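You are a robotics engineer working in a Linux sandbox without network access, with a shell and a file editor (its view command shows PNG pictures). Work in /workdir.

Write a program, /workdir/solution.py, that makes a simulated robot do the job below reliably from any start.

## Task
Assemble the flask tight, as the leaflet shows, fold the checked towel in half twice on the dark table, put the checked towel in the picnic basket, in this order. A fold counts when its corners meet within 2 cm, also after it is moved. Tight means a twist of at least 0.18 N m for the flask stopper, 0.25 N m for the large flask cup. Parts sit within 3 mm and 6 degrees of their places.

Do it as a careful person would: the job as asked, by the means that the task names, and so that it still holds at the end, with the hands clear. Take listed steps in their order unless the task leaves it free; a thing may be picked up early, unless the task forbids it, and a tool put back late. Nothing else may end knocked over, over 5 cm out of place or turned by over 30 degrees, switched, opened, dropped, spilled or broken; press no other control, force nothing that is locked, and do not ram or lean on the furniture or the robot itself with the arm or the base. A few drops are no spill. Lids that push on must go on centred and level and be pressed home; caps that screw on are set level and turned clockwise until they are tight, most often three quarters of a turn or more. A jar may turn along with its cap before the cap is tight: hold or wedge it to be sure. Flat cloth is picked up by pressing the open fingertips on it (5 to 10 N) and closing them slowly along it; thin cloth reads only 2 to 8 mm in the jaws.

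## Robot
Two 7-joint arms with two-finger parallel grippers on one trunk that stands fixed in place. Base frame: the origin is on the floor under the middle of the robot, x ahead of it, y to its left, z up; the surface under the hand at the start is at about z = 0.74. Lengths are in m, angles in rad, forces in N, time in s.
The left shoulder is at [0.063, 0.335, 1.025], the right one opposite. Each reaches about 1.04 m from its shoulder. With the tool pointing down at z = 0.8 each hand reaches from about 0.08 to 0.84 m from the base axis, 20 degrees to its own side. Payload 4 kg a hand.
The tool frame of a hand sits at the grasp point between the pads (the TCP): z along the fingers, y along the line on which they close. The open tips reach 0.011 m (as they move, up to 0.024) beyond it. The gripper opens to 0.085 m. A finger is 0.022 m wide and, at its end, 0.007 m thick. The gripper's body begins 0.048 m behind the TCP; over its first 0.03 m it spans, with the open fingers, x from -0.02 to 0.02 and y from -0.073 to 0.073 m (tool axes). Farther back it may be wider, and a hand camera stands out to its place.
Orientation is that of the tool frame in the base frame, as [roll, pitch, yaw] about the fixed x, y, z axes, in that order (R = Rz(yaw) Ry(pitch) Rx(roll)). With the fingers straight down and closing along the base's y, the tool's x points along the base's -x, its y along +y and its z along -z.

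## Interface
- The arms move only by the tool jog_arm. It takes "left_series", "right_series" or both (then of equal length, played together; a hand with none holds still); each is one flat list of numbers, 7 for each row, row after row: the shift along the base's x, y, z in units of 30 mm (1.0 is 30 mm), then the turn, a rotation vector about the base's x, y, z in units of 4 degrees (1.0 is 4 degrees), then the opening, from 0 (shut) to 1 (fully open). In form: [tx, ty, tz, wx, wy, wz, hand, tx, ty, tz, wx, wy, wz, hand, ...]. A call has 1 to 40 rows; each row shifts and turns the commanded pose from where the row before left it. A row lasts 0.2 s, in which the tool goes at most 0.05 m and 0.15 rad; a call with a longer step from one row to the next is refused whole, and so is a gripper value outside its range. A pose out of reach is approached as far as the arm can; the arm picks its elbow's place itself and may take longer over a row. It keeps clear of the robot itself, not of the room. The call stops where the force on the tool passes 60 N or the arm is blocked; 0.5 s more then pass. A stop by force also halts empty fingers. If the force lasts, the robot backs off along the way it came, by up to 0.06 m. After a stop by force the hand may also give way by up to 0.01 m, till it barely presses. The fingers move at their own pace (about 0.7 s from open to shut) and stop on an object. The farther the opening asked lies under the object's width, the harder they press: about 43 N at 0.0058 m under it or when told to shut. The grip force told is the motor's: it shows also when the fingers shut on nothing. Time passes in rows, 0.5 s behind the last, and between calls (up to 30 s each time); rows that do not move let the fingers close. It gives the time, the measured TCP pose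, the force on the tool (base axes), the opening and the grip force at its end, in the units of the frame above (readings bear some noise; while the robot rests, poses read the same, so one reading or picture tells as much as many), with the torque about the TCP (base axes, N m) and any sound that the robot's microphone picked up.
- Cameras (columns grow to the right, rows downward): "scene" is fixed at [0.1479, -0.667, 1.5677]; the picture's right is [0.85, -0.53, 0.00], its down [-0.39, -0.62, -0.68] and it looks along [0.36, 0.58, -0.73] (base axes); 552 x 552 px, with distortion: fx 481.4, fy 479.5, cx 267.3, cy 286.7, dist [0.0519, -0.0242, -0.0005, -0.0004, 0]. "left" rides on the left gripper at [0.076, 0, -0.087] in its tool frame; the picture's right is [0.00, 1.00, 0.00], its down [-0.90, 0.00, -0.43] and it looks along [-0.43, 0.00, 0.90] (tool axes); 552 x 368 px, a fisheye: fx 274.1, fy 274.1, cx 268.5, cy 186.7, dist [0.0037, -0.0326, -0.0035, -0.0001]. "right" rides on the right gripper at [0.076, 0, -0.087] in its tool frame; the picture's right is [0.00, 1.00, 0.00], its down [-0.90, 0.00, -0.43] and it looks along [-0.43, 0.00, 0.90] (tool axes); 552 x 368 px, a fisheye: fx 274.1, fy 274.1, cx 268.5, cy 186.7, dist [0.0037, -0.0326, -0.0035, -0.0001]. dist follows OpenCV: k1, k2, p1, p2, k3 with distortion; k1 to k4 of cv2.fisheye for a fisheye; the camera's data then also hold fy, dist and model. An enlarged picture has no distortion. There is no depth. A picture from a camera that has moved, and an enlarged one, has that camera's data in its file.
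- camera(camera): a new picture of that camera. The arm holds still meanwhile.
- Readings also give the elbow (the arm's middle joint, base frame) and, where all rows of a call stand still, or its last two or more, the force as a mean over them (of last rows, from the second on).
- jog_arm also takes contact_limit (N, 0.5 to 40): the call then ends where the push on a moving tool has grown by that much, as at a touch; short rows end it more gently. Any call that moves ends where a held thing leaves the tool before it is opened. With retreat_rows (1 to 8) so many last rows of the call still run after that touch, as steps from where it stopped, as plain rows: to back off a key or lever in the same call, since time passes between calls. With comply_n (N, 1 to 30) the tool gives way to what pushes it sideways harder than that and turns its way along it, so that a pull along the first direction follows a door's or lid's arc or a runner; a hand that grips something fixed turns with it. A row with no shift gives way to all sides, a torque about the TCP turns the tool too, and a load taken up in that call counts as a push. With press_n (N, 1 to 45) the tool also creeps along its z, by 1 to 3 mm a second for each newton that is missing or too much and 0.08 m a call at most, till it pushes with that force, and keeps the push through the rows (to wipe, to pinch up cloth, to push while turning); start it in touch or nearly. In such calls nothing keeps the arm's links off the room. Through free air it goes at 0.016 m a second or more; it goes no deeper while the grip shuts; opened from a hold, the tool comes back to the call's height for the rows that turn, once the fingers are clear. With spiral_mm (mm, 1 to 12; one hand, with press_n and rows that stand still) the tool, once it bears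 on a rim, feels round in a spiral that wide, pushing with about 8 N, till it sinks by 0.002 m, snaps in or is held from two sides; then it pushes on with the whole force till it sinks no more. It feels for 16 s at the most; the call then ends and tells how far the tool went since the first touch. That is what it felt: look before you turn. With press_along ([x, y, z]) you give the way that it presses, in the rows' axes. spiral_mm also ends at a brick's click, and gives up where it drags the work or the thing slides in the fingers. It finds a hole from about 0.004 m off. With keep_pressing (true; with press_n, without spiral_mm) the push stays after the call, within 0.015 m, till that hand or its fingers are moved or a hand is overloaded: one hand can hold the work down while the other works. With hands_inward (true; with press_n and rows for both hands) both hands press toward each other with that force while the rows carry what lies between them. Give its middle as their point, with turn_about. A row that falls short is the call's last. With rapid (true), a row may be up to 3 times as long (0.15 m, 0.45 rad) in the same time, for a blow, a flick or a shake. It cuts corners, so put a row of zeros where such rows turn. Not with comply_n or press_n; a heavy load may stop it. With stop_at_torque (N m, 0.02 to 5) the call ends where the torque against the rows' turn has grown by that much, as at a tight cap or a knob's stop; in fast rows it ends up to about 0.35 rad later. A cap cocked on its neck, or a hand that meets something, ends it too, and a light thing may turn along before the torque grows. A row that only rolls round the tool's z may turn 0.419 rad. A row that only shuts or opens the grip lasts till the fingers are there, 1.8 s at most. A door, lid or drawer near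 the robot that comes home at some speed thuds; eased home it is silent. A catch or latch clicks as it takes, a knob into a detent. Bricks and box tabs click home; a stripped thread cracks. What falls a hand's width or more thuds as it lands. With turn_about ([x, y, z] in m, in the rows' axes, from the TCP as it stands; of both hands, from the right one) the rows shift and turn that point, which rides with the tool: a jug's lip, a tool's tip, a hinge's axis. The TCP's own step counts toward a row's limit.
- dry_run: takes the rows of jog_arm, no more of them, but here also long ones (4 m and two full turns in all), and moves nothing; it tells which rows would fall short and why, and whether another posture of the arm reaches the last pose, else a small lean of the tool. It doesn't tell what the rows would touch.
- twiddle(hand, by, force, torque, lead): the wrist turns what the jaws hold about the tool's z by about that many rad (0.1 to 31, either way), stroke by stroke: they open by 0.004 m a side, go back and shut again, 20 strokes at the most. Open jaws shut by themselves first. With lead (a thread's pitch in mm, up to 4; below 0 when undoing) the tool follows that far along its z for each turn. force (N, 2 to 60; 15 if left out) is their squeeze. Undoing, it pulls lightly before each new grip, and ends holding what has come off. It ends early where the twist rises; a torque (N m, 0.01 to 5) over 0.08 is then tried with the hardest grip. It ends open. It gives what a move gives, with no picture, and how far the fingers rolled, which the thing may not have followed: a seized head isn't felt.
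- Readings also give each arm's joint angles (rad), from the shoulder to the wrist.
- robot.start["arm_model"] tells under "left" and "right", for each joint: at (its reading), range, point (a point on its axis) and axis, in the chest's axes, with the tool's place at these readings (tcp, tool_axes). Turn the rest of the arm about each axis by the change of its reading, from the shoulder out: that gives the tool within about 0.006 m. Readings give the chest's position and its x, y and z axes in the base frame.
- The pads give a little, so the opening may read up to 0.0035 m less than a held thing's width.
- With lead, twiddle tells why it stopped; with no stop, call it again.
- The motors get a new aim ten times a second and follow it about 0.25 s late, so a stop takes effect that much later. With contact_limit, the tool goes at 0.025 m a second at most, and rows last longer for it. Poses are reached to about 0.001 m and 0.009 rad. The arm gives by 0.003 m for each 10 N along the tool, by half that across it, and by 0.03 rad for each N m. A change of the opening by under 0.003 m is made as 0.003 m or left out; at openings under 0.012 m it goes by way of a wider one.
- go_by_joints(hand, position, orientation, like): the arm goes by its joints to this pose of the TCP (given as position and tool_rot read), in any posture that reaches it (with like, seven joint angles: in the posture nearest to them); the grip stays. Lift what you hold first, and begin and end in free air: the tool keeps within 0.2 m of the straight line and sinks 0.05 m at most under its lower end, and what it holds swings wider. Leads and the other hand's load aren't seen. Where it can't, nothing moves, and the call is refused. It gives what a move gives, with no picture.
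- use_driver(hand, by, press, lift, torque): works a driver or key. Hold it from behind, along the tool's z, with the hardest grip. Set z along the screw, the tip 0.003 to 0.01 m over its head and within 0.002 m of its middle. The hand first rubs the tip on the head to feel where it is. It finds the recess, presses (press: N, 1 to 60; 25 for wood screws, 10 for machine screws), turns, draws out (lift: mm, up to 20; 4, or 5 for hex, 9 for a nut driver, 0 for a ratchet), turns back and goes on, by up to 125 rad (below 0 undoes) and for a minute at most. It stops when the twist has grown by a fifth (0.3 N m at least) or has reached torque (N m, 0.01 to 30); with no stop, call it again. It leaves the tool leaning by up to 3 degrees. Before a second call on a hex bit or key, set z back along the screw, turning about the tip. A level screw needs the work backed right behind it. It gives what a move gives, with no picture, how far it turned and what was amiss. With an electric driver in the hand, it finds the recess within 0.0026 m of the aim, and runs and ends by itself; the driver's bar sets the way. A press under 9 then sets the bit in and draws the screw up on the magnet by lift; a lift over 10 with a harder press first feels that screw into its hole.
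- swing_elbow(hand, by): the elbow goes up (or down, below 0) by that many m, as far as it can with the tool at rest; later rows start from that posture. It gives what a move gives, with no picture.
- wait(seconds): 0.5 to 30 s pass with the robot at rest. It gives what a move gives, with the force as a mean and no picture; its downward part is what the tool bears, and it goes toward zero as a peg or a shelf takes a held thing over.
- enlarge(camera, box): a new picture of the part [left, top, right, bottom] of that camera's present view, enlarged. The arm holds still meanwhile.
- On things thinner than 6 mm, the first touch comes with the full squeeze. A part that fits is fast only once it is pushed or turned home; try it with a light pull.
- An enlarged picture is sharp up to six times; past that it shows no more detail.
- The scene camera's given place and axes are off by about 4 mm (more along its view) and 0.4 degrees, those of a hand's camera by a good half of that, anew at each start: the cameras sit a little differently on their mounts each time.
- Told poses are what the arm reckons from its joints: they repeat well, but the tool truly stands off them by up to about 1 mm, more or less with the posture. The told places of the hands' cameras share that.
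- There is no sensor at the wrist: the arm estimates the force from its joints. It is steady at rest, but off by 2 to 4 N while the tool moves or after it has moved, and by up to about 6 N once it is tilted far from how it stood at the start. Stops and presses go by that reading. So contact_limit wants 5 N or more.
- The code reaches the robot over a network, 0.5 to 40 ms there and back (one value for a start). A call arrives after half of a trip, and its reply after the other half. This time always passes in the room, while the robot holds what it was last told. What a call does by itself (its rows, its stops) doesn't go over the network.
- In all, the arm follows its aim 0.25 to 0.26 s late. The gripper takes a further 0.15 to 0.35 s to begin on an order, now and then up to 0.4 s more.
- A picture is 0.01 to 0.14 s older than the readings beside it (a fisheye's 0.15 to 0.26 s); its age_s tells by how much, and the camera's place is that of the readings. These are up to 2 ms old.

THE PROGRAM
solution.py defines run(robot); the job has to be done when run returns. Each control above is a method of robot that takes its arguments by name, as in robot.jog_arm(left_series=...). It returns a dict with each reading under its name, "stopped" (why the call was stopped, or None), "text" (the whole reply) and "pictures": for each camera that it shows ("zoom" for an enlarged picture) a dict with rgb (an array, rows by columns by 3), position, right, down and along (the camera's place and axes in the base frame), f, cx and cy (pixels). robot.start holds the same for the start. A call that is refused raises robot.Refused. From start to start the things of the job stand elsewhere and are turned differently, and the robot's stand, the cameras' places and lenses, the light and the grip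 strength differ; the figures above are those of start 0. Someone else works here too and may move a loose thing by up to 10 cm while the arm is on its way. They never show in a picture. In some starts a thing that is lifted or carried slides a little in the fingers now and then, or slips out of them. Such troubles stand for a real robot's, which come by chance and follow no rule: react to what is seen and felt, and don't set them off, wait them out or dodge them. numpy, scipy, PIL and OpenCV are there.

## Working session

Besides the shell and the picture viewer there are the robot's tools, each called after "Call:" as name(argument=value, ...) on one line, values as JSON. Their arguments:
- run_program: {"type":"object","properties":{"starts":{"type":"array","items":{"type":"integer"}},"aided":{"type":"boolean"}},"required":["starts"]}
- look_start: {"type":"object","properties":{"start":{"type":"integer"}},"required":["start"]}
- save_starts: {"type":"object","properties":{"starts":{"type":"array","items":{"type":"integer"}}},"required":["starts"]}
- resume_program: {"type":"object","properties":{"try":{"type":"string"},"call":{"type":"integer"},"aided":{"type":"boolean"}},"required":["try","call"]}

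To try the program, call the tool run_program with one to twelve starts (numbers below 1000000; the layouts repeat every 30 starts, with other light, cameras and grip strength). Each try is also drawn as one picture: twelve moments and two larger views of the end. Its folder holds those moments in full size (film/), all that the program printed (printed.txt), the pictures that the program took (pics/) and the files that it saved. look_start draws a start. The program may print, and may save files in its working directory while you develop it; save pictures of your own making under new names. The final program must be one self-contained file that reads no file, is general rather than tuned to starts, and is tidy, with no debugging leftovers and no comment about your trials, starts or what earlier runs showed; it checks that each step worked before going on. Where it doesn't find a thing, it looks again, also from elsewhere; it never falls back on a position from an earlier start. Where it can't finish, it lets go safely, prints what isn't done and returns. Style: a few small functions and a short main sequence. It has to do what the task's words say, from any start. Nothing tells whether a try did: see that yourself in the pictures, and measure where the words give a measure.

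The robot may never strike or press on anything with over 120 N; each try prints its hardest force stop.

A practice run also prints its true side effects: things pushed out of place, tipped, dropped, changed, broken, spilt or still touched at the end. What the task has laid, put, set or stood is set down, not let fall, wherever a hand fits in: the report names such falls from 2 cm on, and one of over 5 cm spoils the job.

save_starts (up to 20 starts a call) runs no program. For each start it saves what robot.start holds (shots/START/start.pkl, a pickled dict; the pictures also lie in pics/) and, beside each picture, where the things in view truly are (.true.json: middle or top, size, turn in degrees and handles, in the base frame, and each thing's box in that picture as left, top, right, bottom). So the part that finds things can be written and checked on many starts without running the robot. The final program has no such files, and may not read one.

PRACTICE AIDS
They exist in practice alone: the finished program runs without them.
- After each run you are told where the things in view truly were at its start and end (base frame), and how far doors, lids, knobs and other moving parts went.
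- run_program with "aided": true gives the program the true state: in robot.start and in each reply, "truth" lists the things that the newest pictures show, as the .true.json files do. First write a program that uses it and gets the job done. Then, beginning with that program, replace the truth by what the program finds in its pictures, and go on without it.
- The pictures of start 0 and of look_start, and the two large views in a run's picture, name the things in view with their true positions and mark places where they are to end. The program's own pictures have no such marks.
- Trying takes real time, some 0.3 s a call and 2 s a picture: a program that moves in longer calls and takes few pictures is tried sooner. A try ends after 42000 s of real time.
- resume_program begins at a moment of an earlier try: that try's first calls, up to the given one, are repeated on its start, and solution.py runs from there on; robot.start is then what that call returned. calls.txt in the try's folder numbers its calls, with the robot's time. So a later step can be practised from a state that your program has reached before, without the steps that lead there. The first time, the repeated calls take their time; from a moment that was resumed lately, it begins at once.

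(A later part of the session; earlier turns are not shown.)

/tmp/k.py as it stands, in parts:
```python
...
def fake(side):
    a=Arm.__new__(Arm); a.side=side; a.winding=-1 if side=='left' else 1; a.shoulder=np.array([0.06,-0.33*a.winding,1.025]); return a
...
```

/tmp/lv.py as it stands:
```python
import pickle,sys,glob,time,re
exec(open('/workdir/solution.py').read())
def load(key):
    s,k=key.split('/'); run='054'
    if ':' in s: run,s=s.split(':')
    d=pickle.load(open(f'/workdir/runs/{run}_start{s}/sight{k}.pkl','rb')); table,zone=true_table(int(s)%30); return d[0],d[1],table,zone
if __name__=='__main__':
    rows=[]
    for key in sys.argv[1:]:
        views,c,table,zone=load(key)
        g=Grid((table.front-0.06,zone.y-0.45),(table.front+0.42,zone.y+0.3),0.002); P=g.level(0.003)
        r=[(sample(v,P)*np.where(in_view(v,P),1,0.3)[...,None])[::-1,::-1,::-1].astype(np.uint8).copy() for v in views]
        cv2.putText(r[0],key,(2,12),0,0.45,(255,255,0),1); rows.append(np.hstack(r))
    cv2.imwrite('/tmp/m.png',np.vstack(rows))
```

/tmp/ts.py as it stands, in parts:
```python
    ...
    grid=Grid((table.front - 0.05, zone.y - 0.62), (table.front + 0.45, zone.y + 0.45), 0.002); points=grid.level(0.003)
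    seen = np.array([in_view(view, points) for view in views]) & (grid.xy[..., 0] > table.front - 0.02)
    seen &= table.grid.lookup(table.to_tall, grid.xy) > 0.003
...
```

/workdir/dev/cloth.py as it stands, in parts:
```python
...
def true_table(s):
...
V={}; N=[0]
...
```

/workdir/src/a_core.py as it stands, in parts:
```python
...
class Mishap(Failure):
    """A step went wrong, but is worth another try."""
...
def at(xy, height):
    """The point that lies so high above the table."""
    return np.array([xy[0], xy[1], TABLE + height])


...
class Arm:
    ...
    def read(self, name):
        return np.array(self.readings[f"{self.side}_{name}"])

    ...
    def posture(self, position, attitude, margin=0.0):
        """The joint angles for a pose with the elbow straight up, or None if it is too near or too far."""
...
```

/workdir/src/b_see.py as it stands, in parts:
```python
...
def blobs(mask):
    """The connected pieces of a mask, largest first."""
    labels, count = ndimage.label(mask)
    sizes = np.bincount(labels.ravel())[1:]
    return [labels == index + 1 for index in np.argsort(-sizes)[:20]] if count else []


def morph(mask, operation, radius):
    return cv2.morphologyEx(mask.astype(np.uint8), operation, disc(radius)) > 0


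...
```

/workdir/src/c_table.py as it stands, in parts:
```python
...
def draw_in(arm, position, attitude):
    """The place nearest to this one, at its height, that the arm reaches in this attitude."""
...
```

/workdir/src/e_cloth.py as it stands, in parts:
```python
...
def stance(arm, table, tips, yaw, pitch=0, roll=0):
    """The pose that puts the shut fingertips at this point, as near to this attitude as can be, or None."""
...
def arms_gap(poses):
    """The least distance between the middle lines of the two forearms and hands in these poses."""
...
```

View /tmp/m.png

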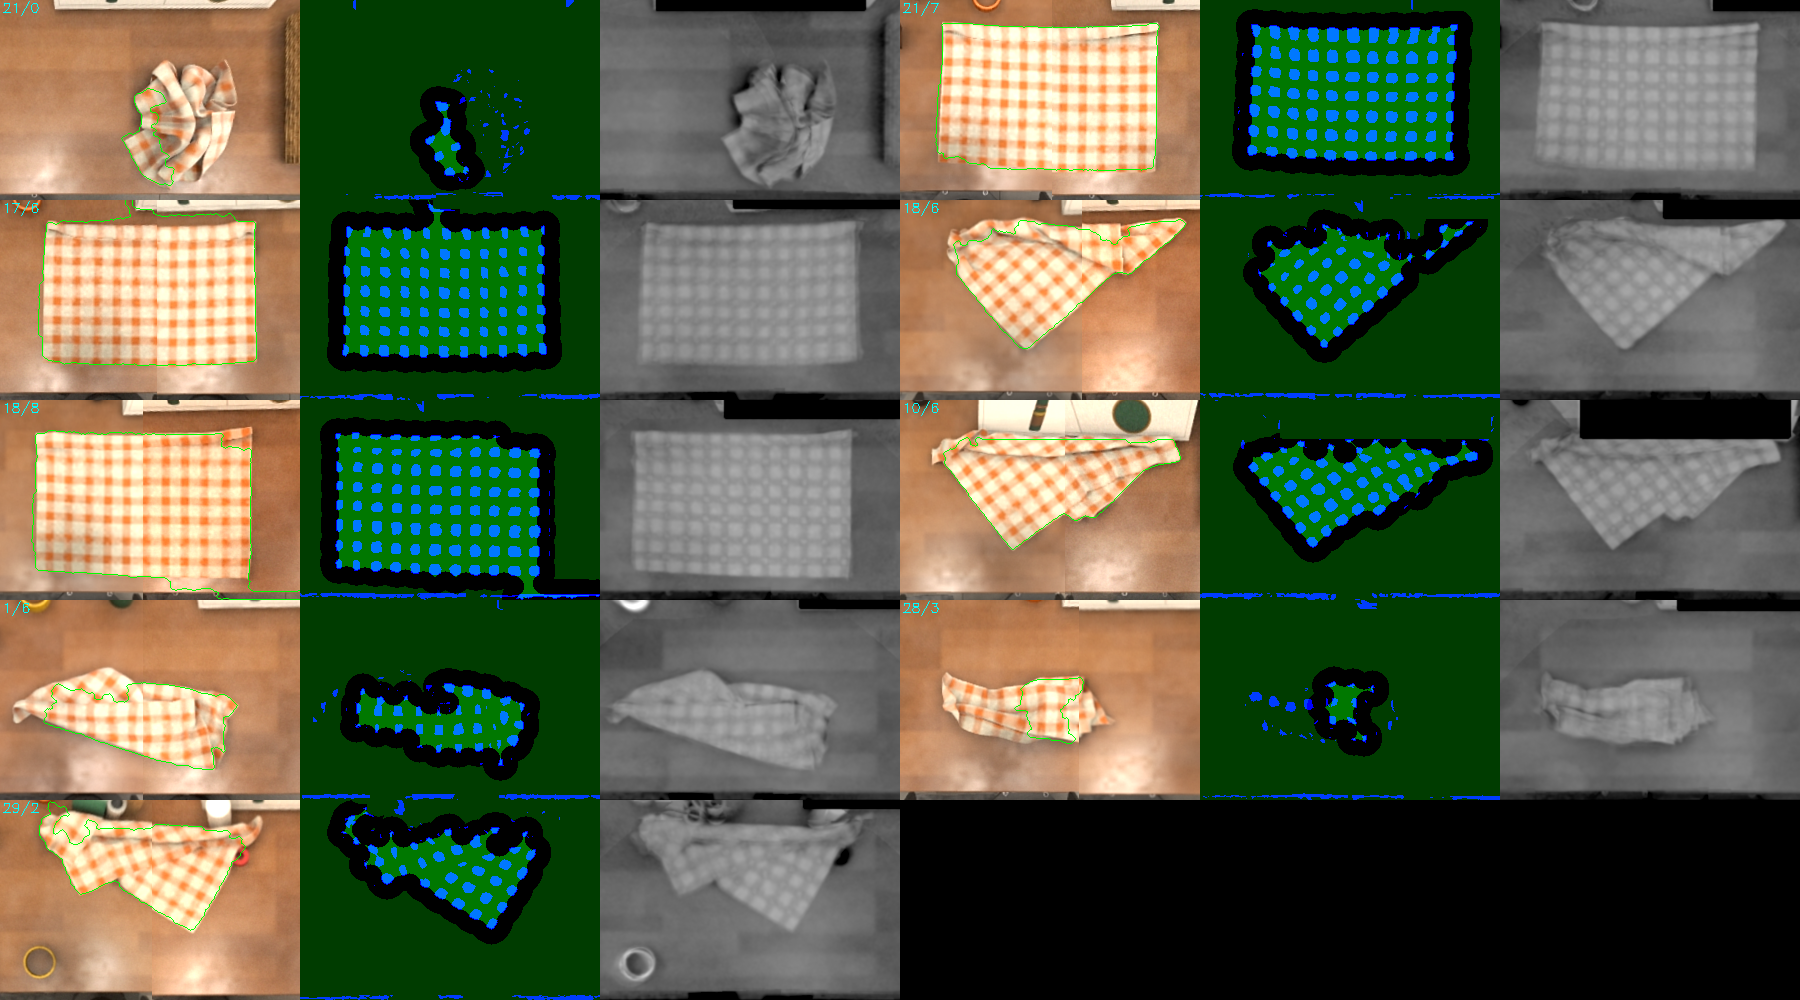

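```bash
cd /workdir && cat > /tmp/seg.py <<'E'
def towel_cells(light, red, blue):
    """The towel's cells, from several level views: its cream squares, and all up to the rim round them."""
    seen = ~light.mask
    wicker = morph(np.ma.median(red + blue, 0).filled(0) < -0.25, cv2.MORPH_OPEN, 5)
    foreign = morph(wicker, cv2.MORPH_DILATE, 2) | ~seen.any(0)
    paler = ndimage.gaussian_filter(red.data, (0, 7, 7)) - ndimage.gaussian_filter(red.data, (0, 1, 1))
    cream = ((red < -0.15) & (paler > 0.04) & (red + blue < 0.03) & (light > -1.1)).filled(False) & ~foreign
    checked = [morph(morph(squares, cv2.MORPH_OPEN, 1), cv2.MORPH_CLOSE, 11) for squares in cream]
    pieces = blobs(morph(np.sum(checked & seen, 0) > 0.55 * seen.sum(0), cv2.MORPH_OPEN, 2))
    if not pieces or pieces[0].sum() < 1000:
        raise Mishap("the towel is not to be seen")
    core = ndimage.binary_fill_holes(pieces[0])
    seeds = np.where(morph(core, cv2.MORPH_ERODE, 1), 2, 1 * (foreign | ~morph(core, cv2.MORPH_DILATE, 17)))
    blend = np.ma.median(light - 1.3 * blue - 0.5 * red, 0).filled(-1)
    image = np.uint8(np.clip(100 + 120 * cv2.GaussianBlur(blend, (0, 0), 0.7), 0, 255))
    basins = cv2.watershed(cv2.merge([image] * 3), seeds.astype(np.int32))
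    V['dbg']=(cream[1],cream[2],seeds,image)
    return ndimage.binary_fill_holes(blobs(morph(morph(basins == 2, cv2.MORPH_CLOSE, 2), cv2.MORPH_OPEN, 1))[0])
E
sed -i 's/ & (grid.xy\[..., 0\] > table.front - 0.02)/ \& (grid.xy[..., 0] > table.front +0.003) \& (grid.xy[..., 0] < zone.far)/; /to_tall/d' /tmp/ts.py
time python3 /tmp/ts.py -d 21/0 21/7 17/0 17/6 18/6 18/8 10/6 1/6 28/3 29/2
```

```text
real	0m2.211s
user	0m2.283s
sys	0m0.164s
```

View /tmp/m.png

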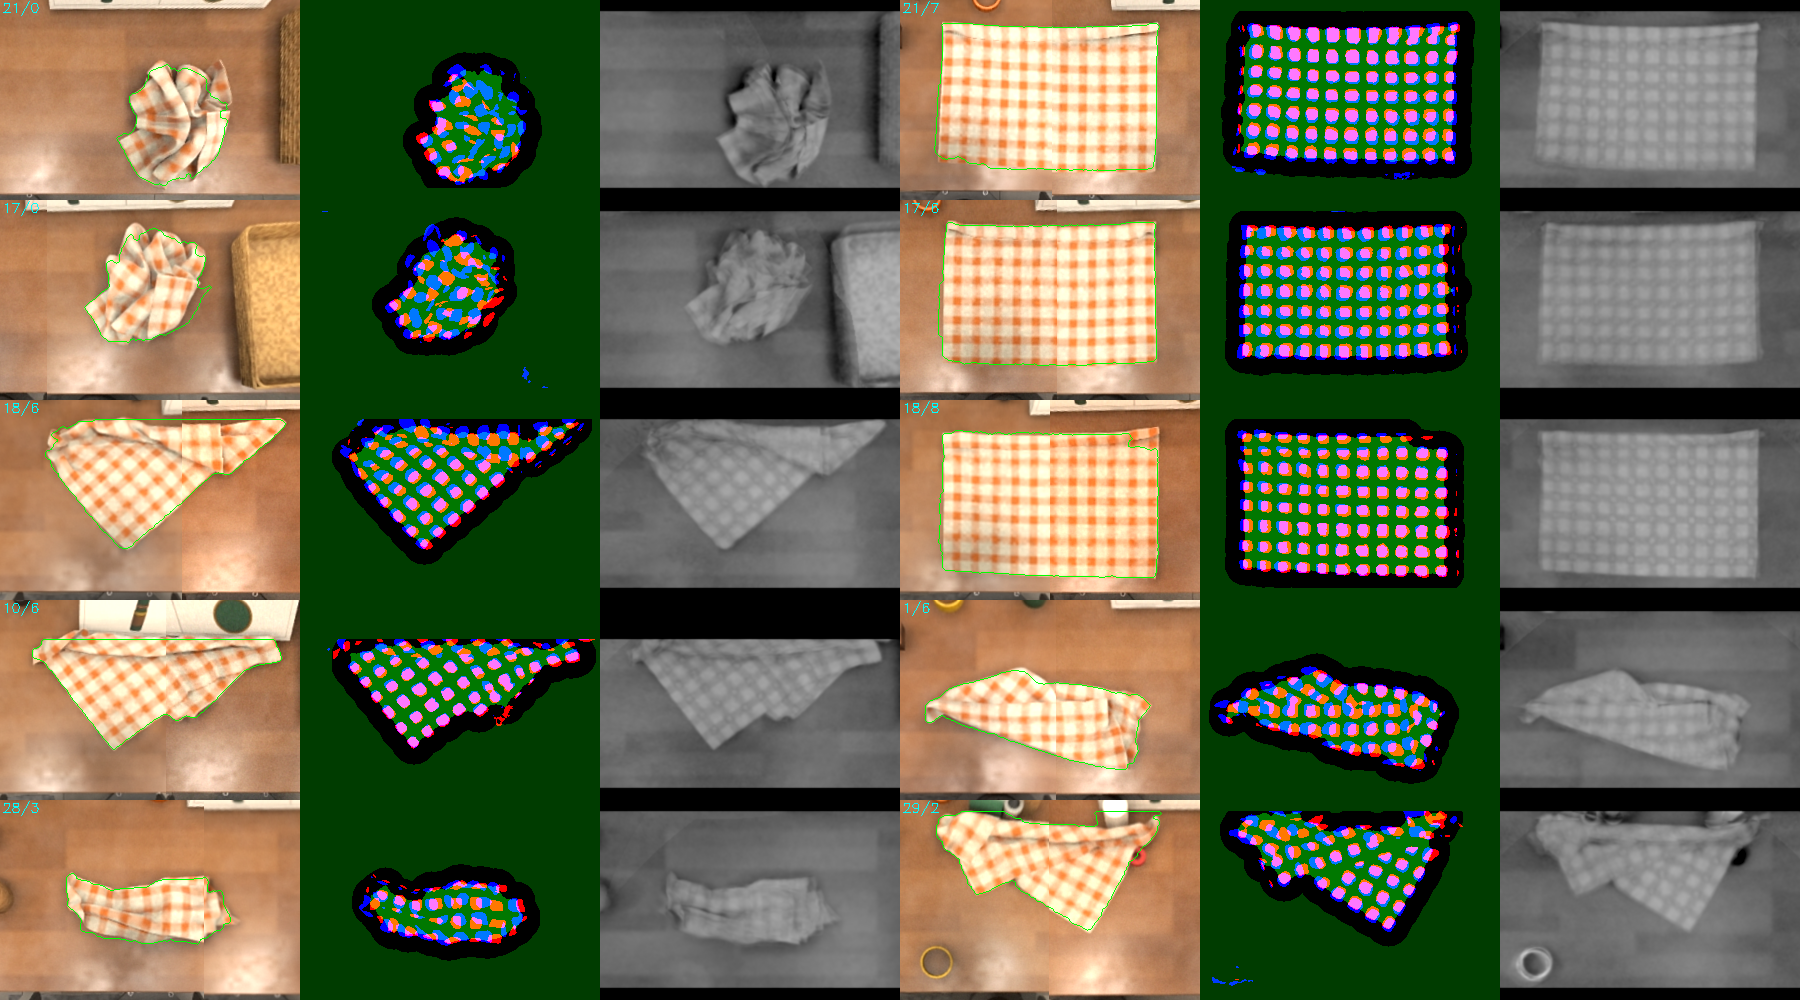

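```bash
cd /workdir && python3 - <<'E'
s=open('/tmp/seg.py').read()
a=s.index("    seeds = np.where(")
s=s[:a]+'''    bare = ~morph(core, cv2.MORPH_DILATE, 18)
    blend = cv2.GaussianBlur(np.ma.median(light - 1.3 * blue - 0.5 * red, 0).filled(-1), (0, 0), 0.7)
    cloth, wood = (ndimage.gaussian_filter(blend * cells, 12) / (ndimage.gaussian_filter(1.0 * cells, 12) + 1e-9)
                   for cells in (core, ~morph(core, cv2.MORPH_DILATE, 11) & ~foreign))
    bright = (blend > np.maximum(wood + 0.2, (wood + cloth) / 2)) & ~bare & ~foreign
    core = blobs(morph(core | bright, cv2.MORPH_ERODE, 1))[0]
    image = np.uint8(np.clip(100 + 120 * blend, 0, 255))
    seeds = np.int32(np.where(core, 2, bare | foreign))
    basins = cv2.watershed(cv2.merge([image] * 3), seeds.copy())
    V['dbg']=(cream[1],cream[2],seeds,image)
    return ndimage.binary_fill_holes(blobs(morph(morph(basins == 2, cv2.MORPH_CLOSE, 2), cv2.MORPH_OPEN, 1))[0])
'''
open('/tmp/seg.py','w').write(s)
E
time python3 /tmp/ts.py 21/7 18/7-9 17/5 1/0-9 10/0-9 28/0-4
```

```text
real	0m6.500s
user	0m6.576s
sys	0m0.261s
```

View /tmp/m.png

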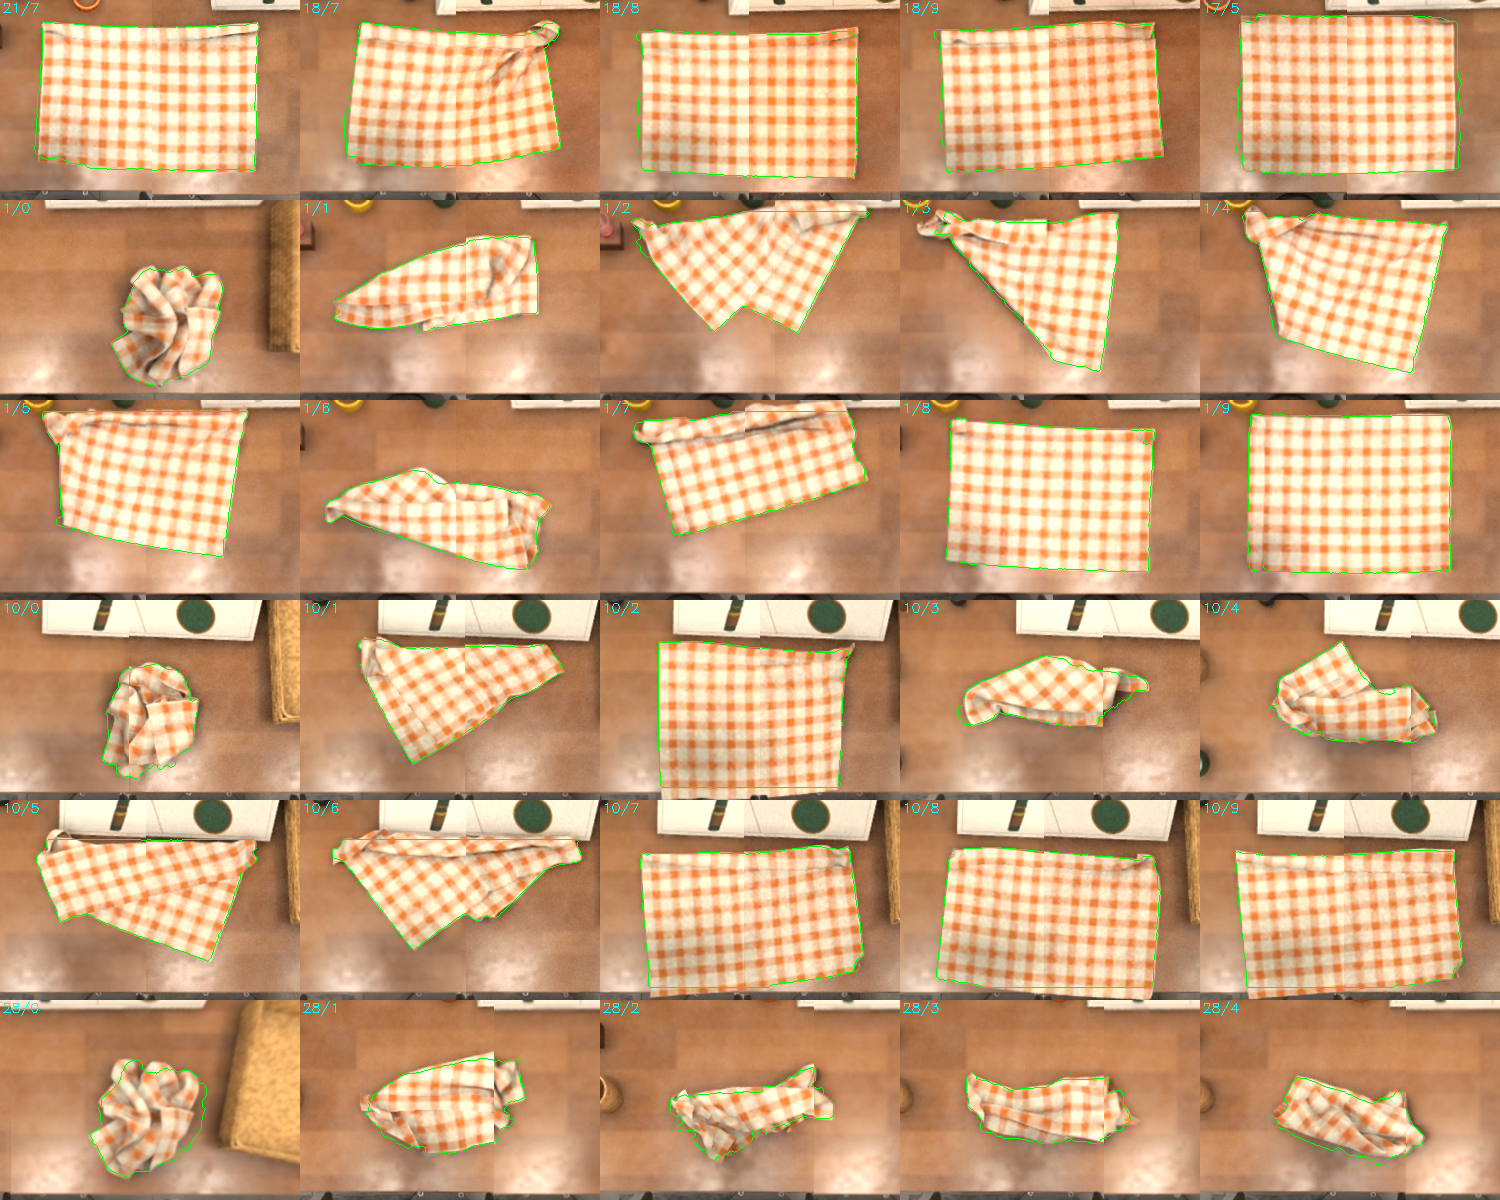

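```bash
cd /workdir && grep -h '!!' runs/054_start*/log.txt | cut -c1-230 | head -20; tail -5 runs/054_start3/log.txt | cut -c1-200; grep layout runs/054_start3/log.txt
```

```text
   !! 278.9 stopped in row 7 (left hand): the held thing left the tool; the commanded pose is now the measured one ['stopped in row 7 (left hand): the held thing left the tool; the commanded pose is now the measured one']
   !! 290.7 stopped in row 12 (right hand): the held thing left the tool; the commanded pose is now the measured one ['stopped in row 12 (right hand): the held thing left the tool; the commanded pose is now the measured one']
   !! 443.5 None ['right hand out of reach, approached as far as the arm can: row 4 (row 4: joint 4 at its end (1 is at the shoulder); short by 0.011 m and 0.0 rad)']
   !! 67.1 stopped in row 4 (left hand): the held thing left the tool; the commanded pose is now the measured one ['stopped in row 4 (left hand): the held thing left the tool; the commanded pose is now the measured one']
   !! 729.0 stopped in row 3 (left hand): the held thing left the tool; the commanded pose is now the measured one ['stopped in row 3 (left hand): the held thing left the tool; the commanded pose is now the measured one']
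   !! 436.2 stopped in row 15 (right hand): the held thing left the tool; the commanded pose is now the measured one ['stopped in row 15 (right hand): the held thing left the tool; the commanded pose is now the measured one']
   !! 450.6 stopped in row 16 (right hand): the held thing left the tool; the commanded pose is now the measured one ['stopped in row 16 (right hand): the held thing left the tool; the commanded pose is now the measured one']
   !! 184.1 None ['left hand out of reach, approached as far as the arm can: row 4 (row 4: joint 6 at its end (1 is at the shoulder); short by 0.014 m and 0.0 rad)']
   !! 31.4 stopped in row 16 (left hand): the arm was blocked (forearm on something outside); the commanded pose is now the measured one ['the left forearm leant on something, up to 53 N', 'hardest press of base, trunk or arm so f
   !! 311.9 stopped in row 3 (right hand): the held thing left the tool; the commanded pose is now the measured one ['hardest press of base, trunk or arm so far: 38 N', 'stops so far: 1', 'stopped in row 3 (right hand): the held t
   !! 313.0 stopped in row 2 (right hand): the force on the tool passed its limit at 68 N (the readings are from after the stop); the commanded pose is now the measured one ['hardest press of base, trunk or arm so far: 38 N', 'sto
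   !! 316.6 stopped in row 6 (right hand): the held thing left the tool; the commanded pose is now the measured one ['hardest press of base, trunk or arm so far: 38 N', 'stops so far: 2, the hardest at 68 N', 'stopped in row 6 (ri
   !! 319.1 stopped in row 1 (right hand): the held thing left the tool; the commanded pose is now the measured one ['hardest press of base, trunk or arm so far: 38 N', 'stops so far: 2, the hardest at 68 N', 'stopped in row 1 (ri
   !! 47.3 stopped in row 10 (left hand): the held thing left the tool; the commanded pose is now the measured one ['heard: thud', 'stopped in row 10 (left hand): the held thing left the tool; the commanded pose is now the measure
   !! 334.2 stopped in row 8 (left hand): the arm was blocked (arm near the other arm); the commanded pose is now the measured one ['stops so far: 1', 'stopped in row 8 (left hand): the arm was blocked (arm near the other arm); th
SIGHT 4 size [160. 440.] area 0.506 miss [10, 7, 4, 6] t 330.0 real 886 [[344,258,1],[347,-179,1],[342,-179,1],[345,260,3]] open 0.51 
RESULT t 330.0 real 887 [[344,258,1],[347,-179,1],[342,-179,1],[345,260,3]] open 0.51 
   max gap xy 439 xyz 439 pairs [3, 5, 437, 439]
   !! 334.2 stopped in row 8 (left hand): the arm was blocked (arm near the other arm); the commanded pose is now the measured one ['stops so far: 1', 'stopped in row 8 (left hand): the arm was blocke
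FAILED the hands were stopped on their way to the towel
layout 3 [0.53, 0.46] Zone(far=0.637, y=0.04299999999999998)
```

```bash
cd /workdir && cat /tmp/k.py; tail -4 runs/054_start3/calls.txt | cut -c1-300; cat > /tmp/t.py <<'E'
import sys; sys.path.insert(0,'/tmp')
from k import *
L,R=fake('left'),fake('right'); table,zone=true_table(3)
p={L:stance(L,table,at((0.49,0.04),0),0,-0.1),R:stance(R,table,at((0.325,0.04),0.03),0,0.35)}
print(p.values(),arms_gap(p))
for a in (L,R): print(a.posture(*p[a]))
q={a:(draw_in(a,p[a][0]+[0,-0.07*a.winding,0.17],p[a][1]),p[a][1]) for a in p}; print(q.values(),arms_gap(q))
E
python3 /tmp/t.py; ls runs/054_start3/film
```

```text
exec(open('/workdir/solution.py').read())
def fake(side):
    a=Arm.__new__(Arm); a.side=side; a.winding=-1 if side=='left' else 1; a.shoulder=np.array([0.06,-0.33*a.winding,1.025]); return a
L,R=fake('left'),fake('right')
if __name__=='__main__':
  for s in range(30):
    table,zone=true_table(s); b=LAYOUTS[s]['basket']
    y=next((y for y in zone.y+np.arange(0,0.4,0.02) if clamp_pose(R,table,y-0.07)),None)
    try: w=np.round(basket_way(R,(np.array(b[:2]),np.radians(b[2]+90)))[0][1],2)
    except Failure as f: w=f
    print(s,round(table.front,2),round(zone.y,2),y and (round(y,2),clamp_pose(R,table,y-0.07)[1]),w)
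155 330.0 s camera
156 330.1 s camera
157 330.6 s camera
158 334.2 s jog_arm
dict_values([(array([0.4924, 0.04  , 0.7649]), array([ 0. , -0.1, -0. ])), (array([0.3168, 0.04  , 0.7963]), array([ 0.  ,  0.35, -0.  ]))]) 0.2213887205738507
[ 0.5592  0.8765  0.      1.475  -0.069   0.8761 -0.5128]
[ 1.1845  0.636   0.      2.0098  0.7615  0.4784 -1.8645]
dict_values([(array([0.4924, 0.11  , 0.9349]), array([ 0. , -0.1, -0. ])), (array([ 0.3168, -0.03  ,  0.9663]), array([ 0.  ,  0.35, -0.  ]))]) 0.26194076734507465
00_0s.png
01_16s.png
02_41s.png
03_59s.png
04_83s.png
05_103s.png
06_138s.png
07_166s.png
08_201s.png
09_242s.png
10_309s.png
11_334s.png
```

```bash
cd /workdir && python3 -c "
import cv2,numpy as np
a=[cv2.resize(cv2.imread('runs/054_start3/film/'+f),None,fx=0.7,fy=0.7) for f in ('10_309s.png','11_334s.png')]
cv2.imwrite('/tmp/m.png',np.hstack(a)); print(a[0].shape)"
```

```text
(280, 448, 3)
```

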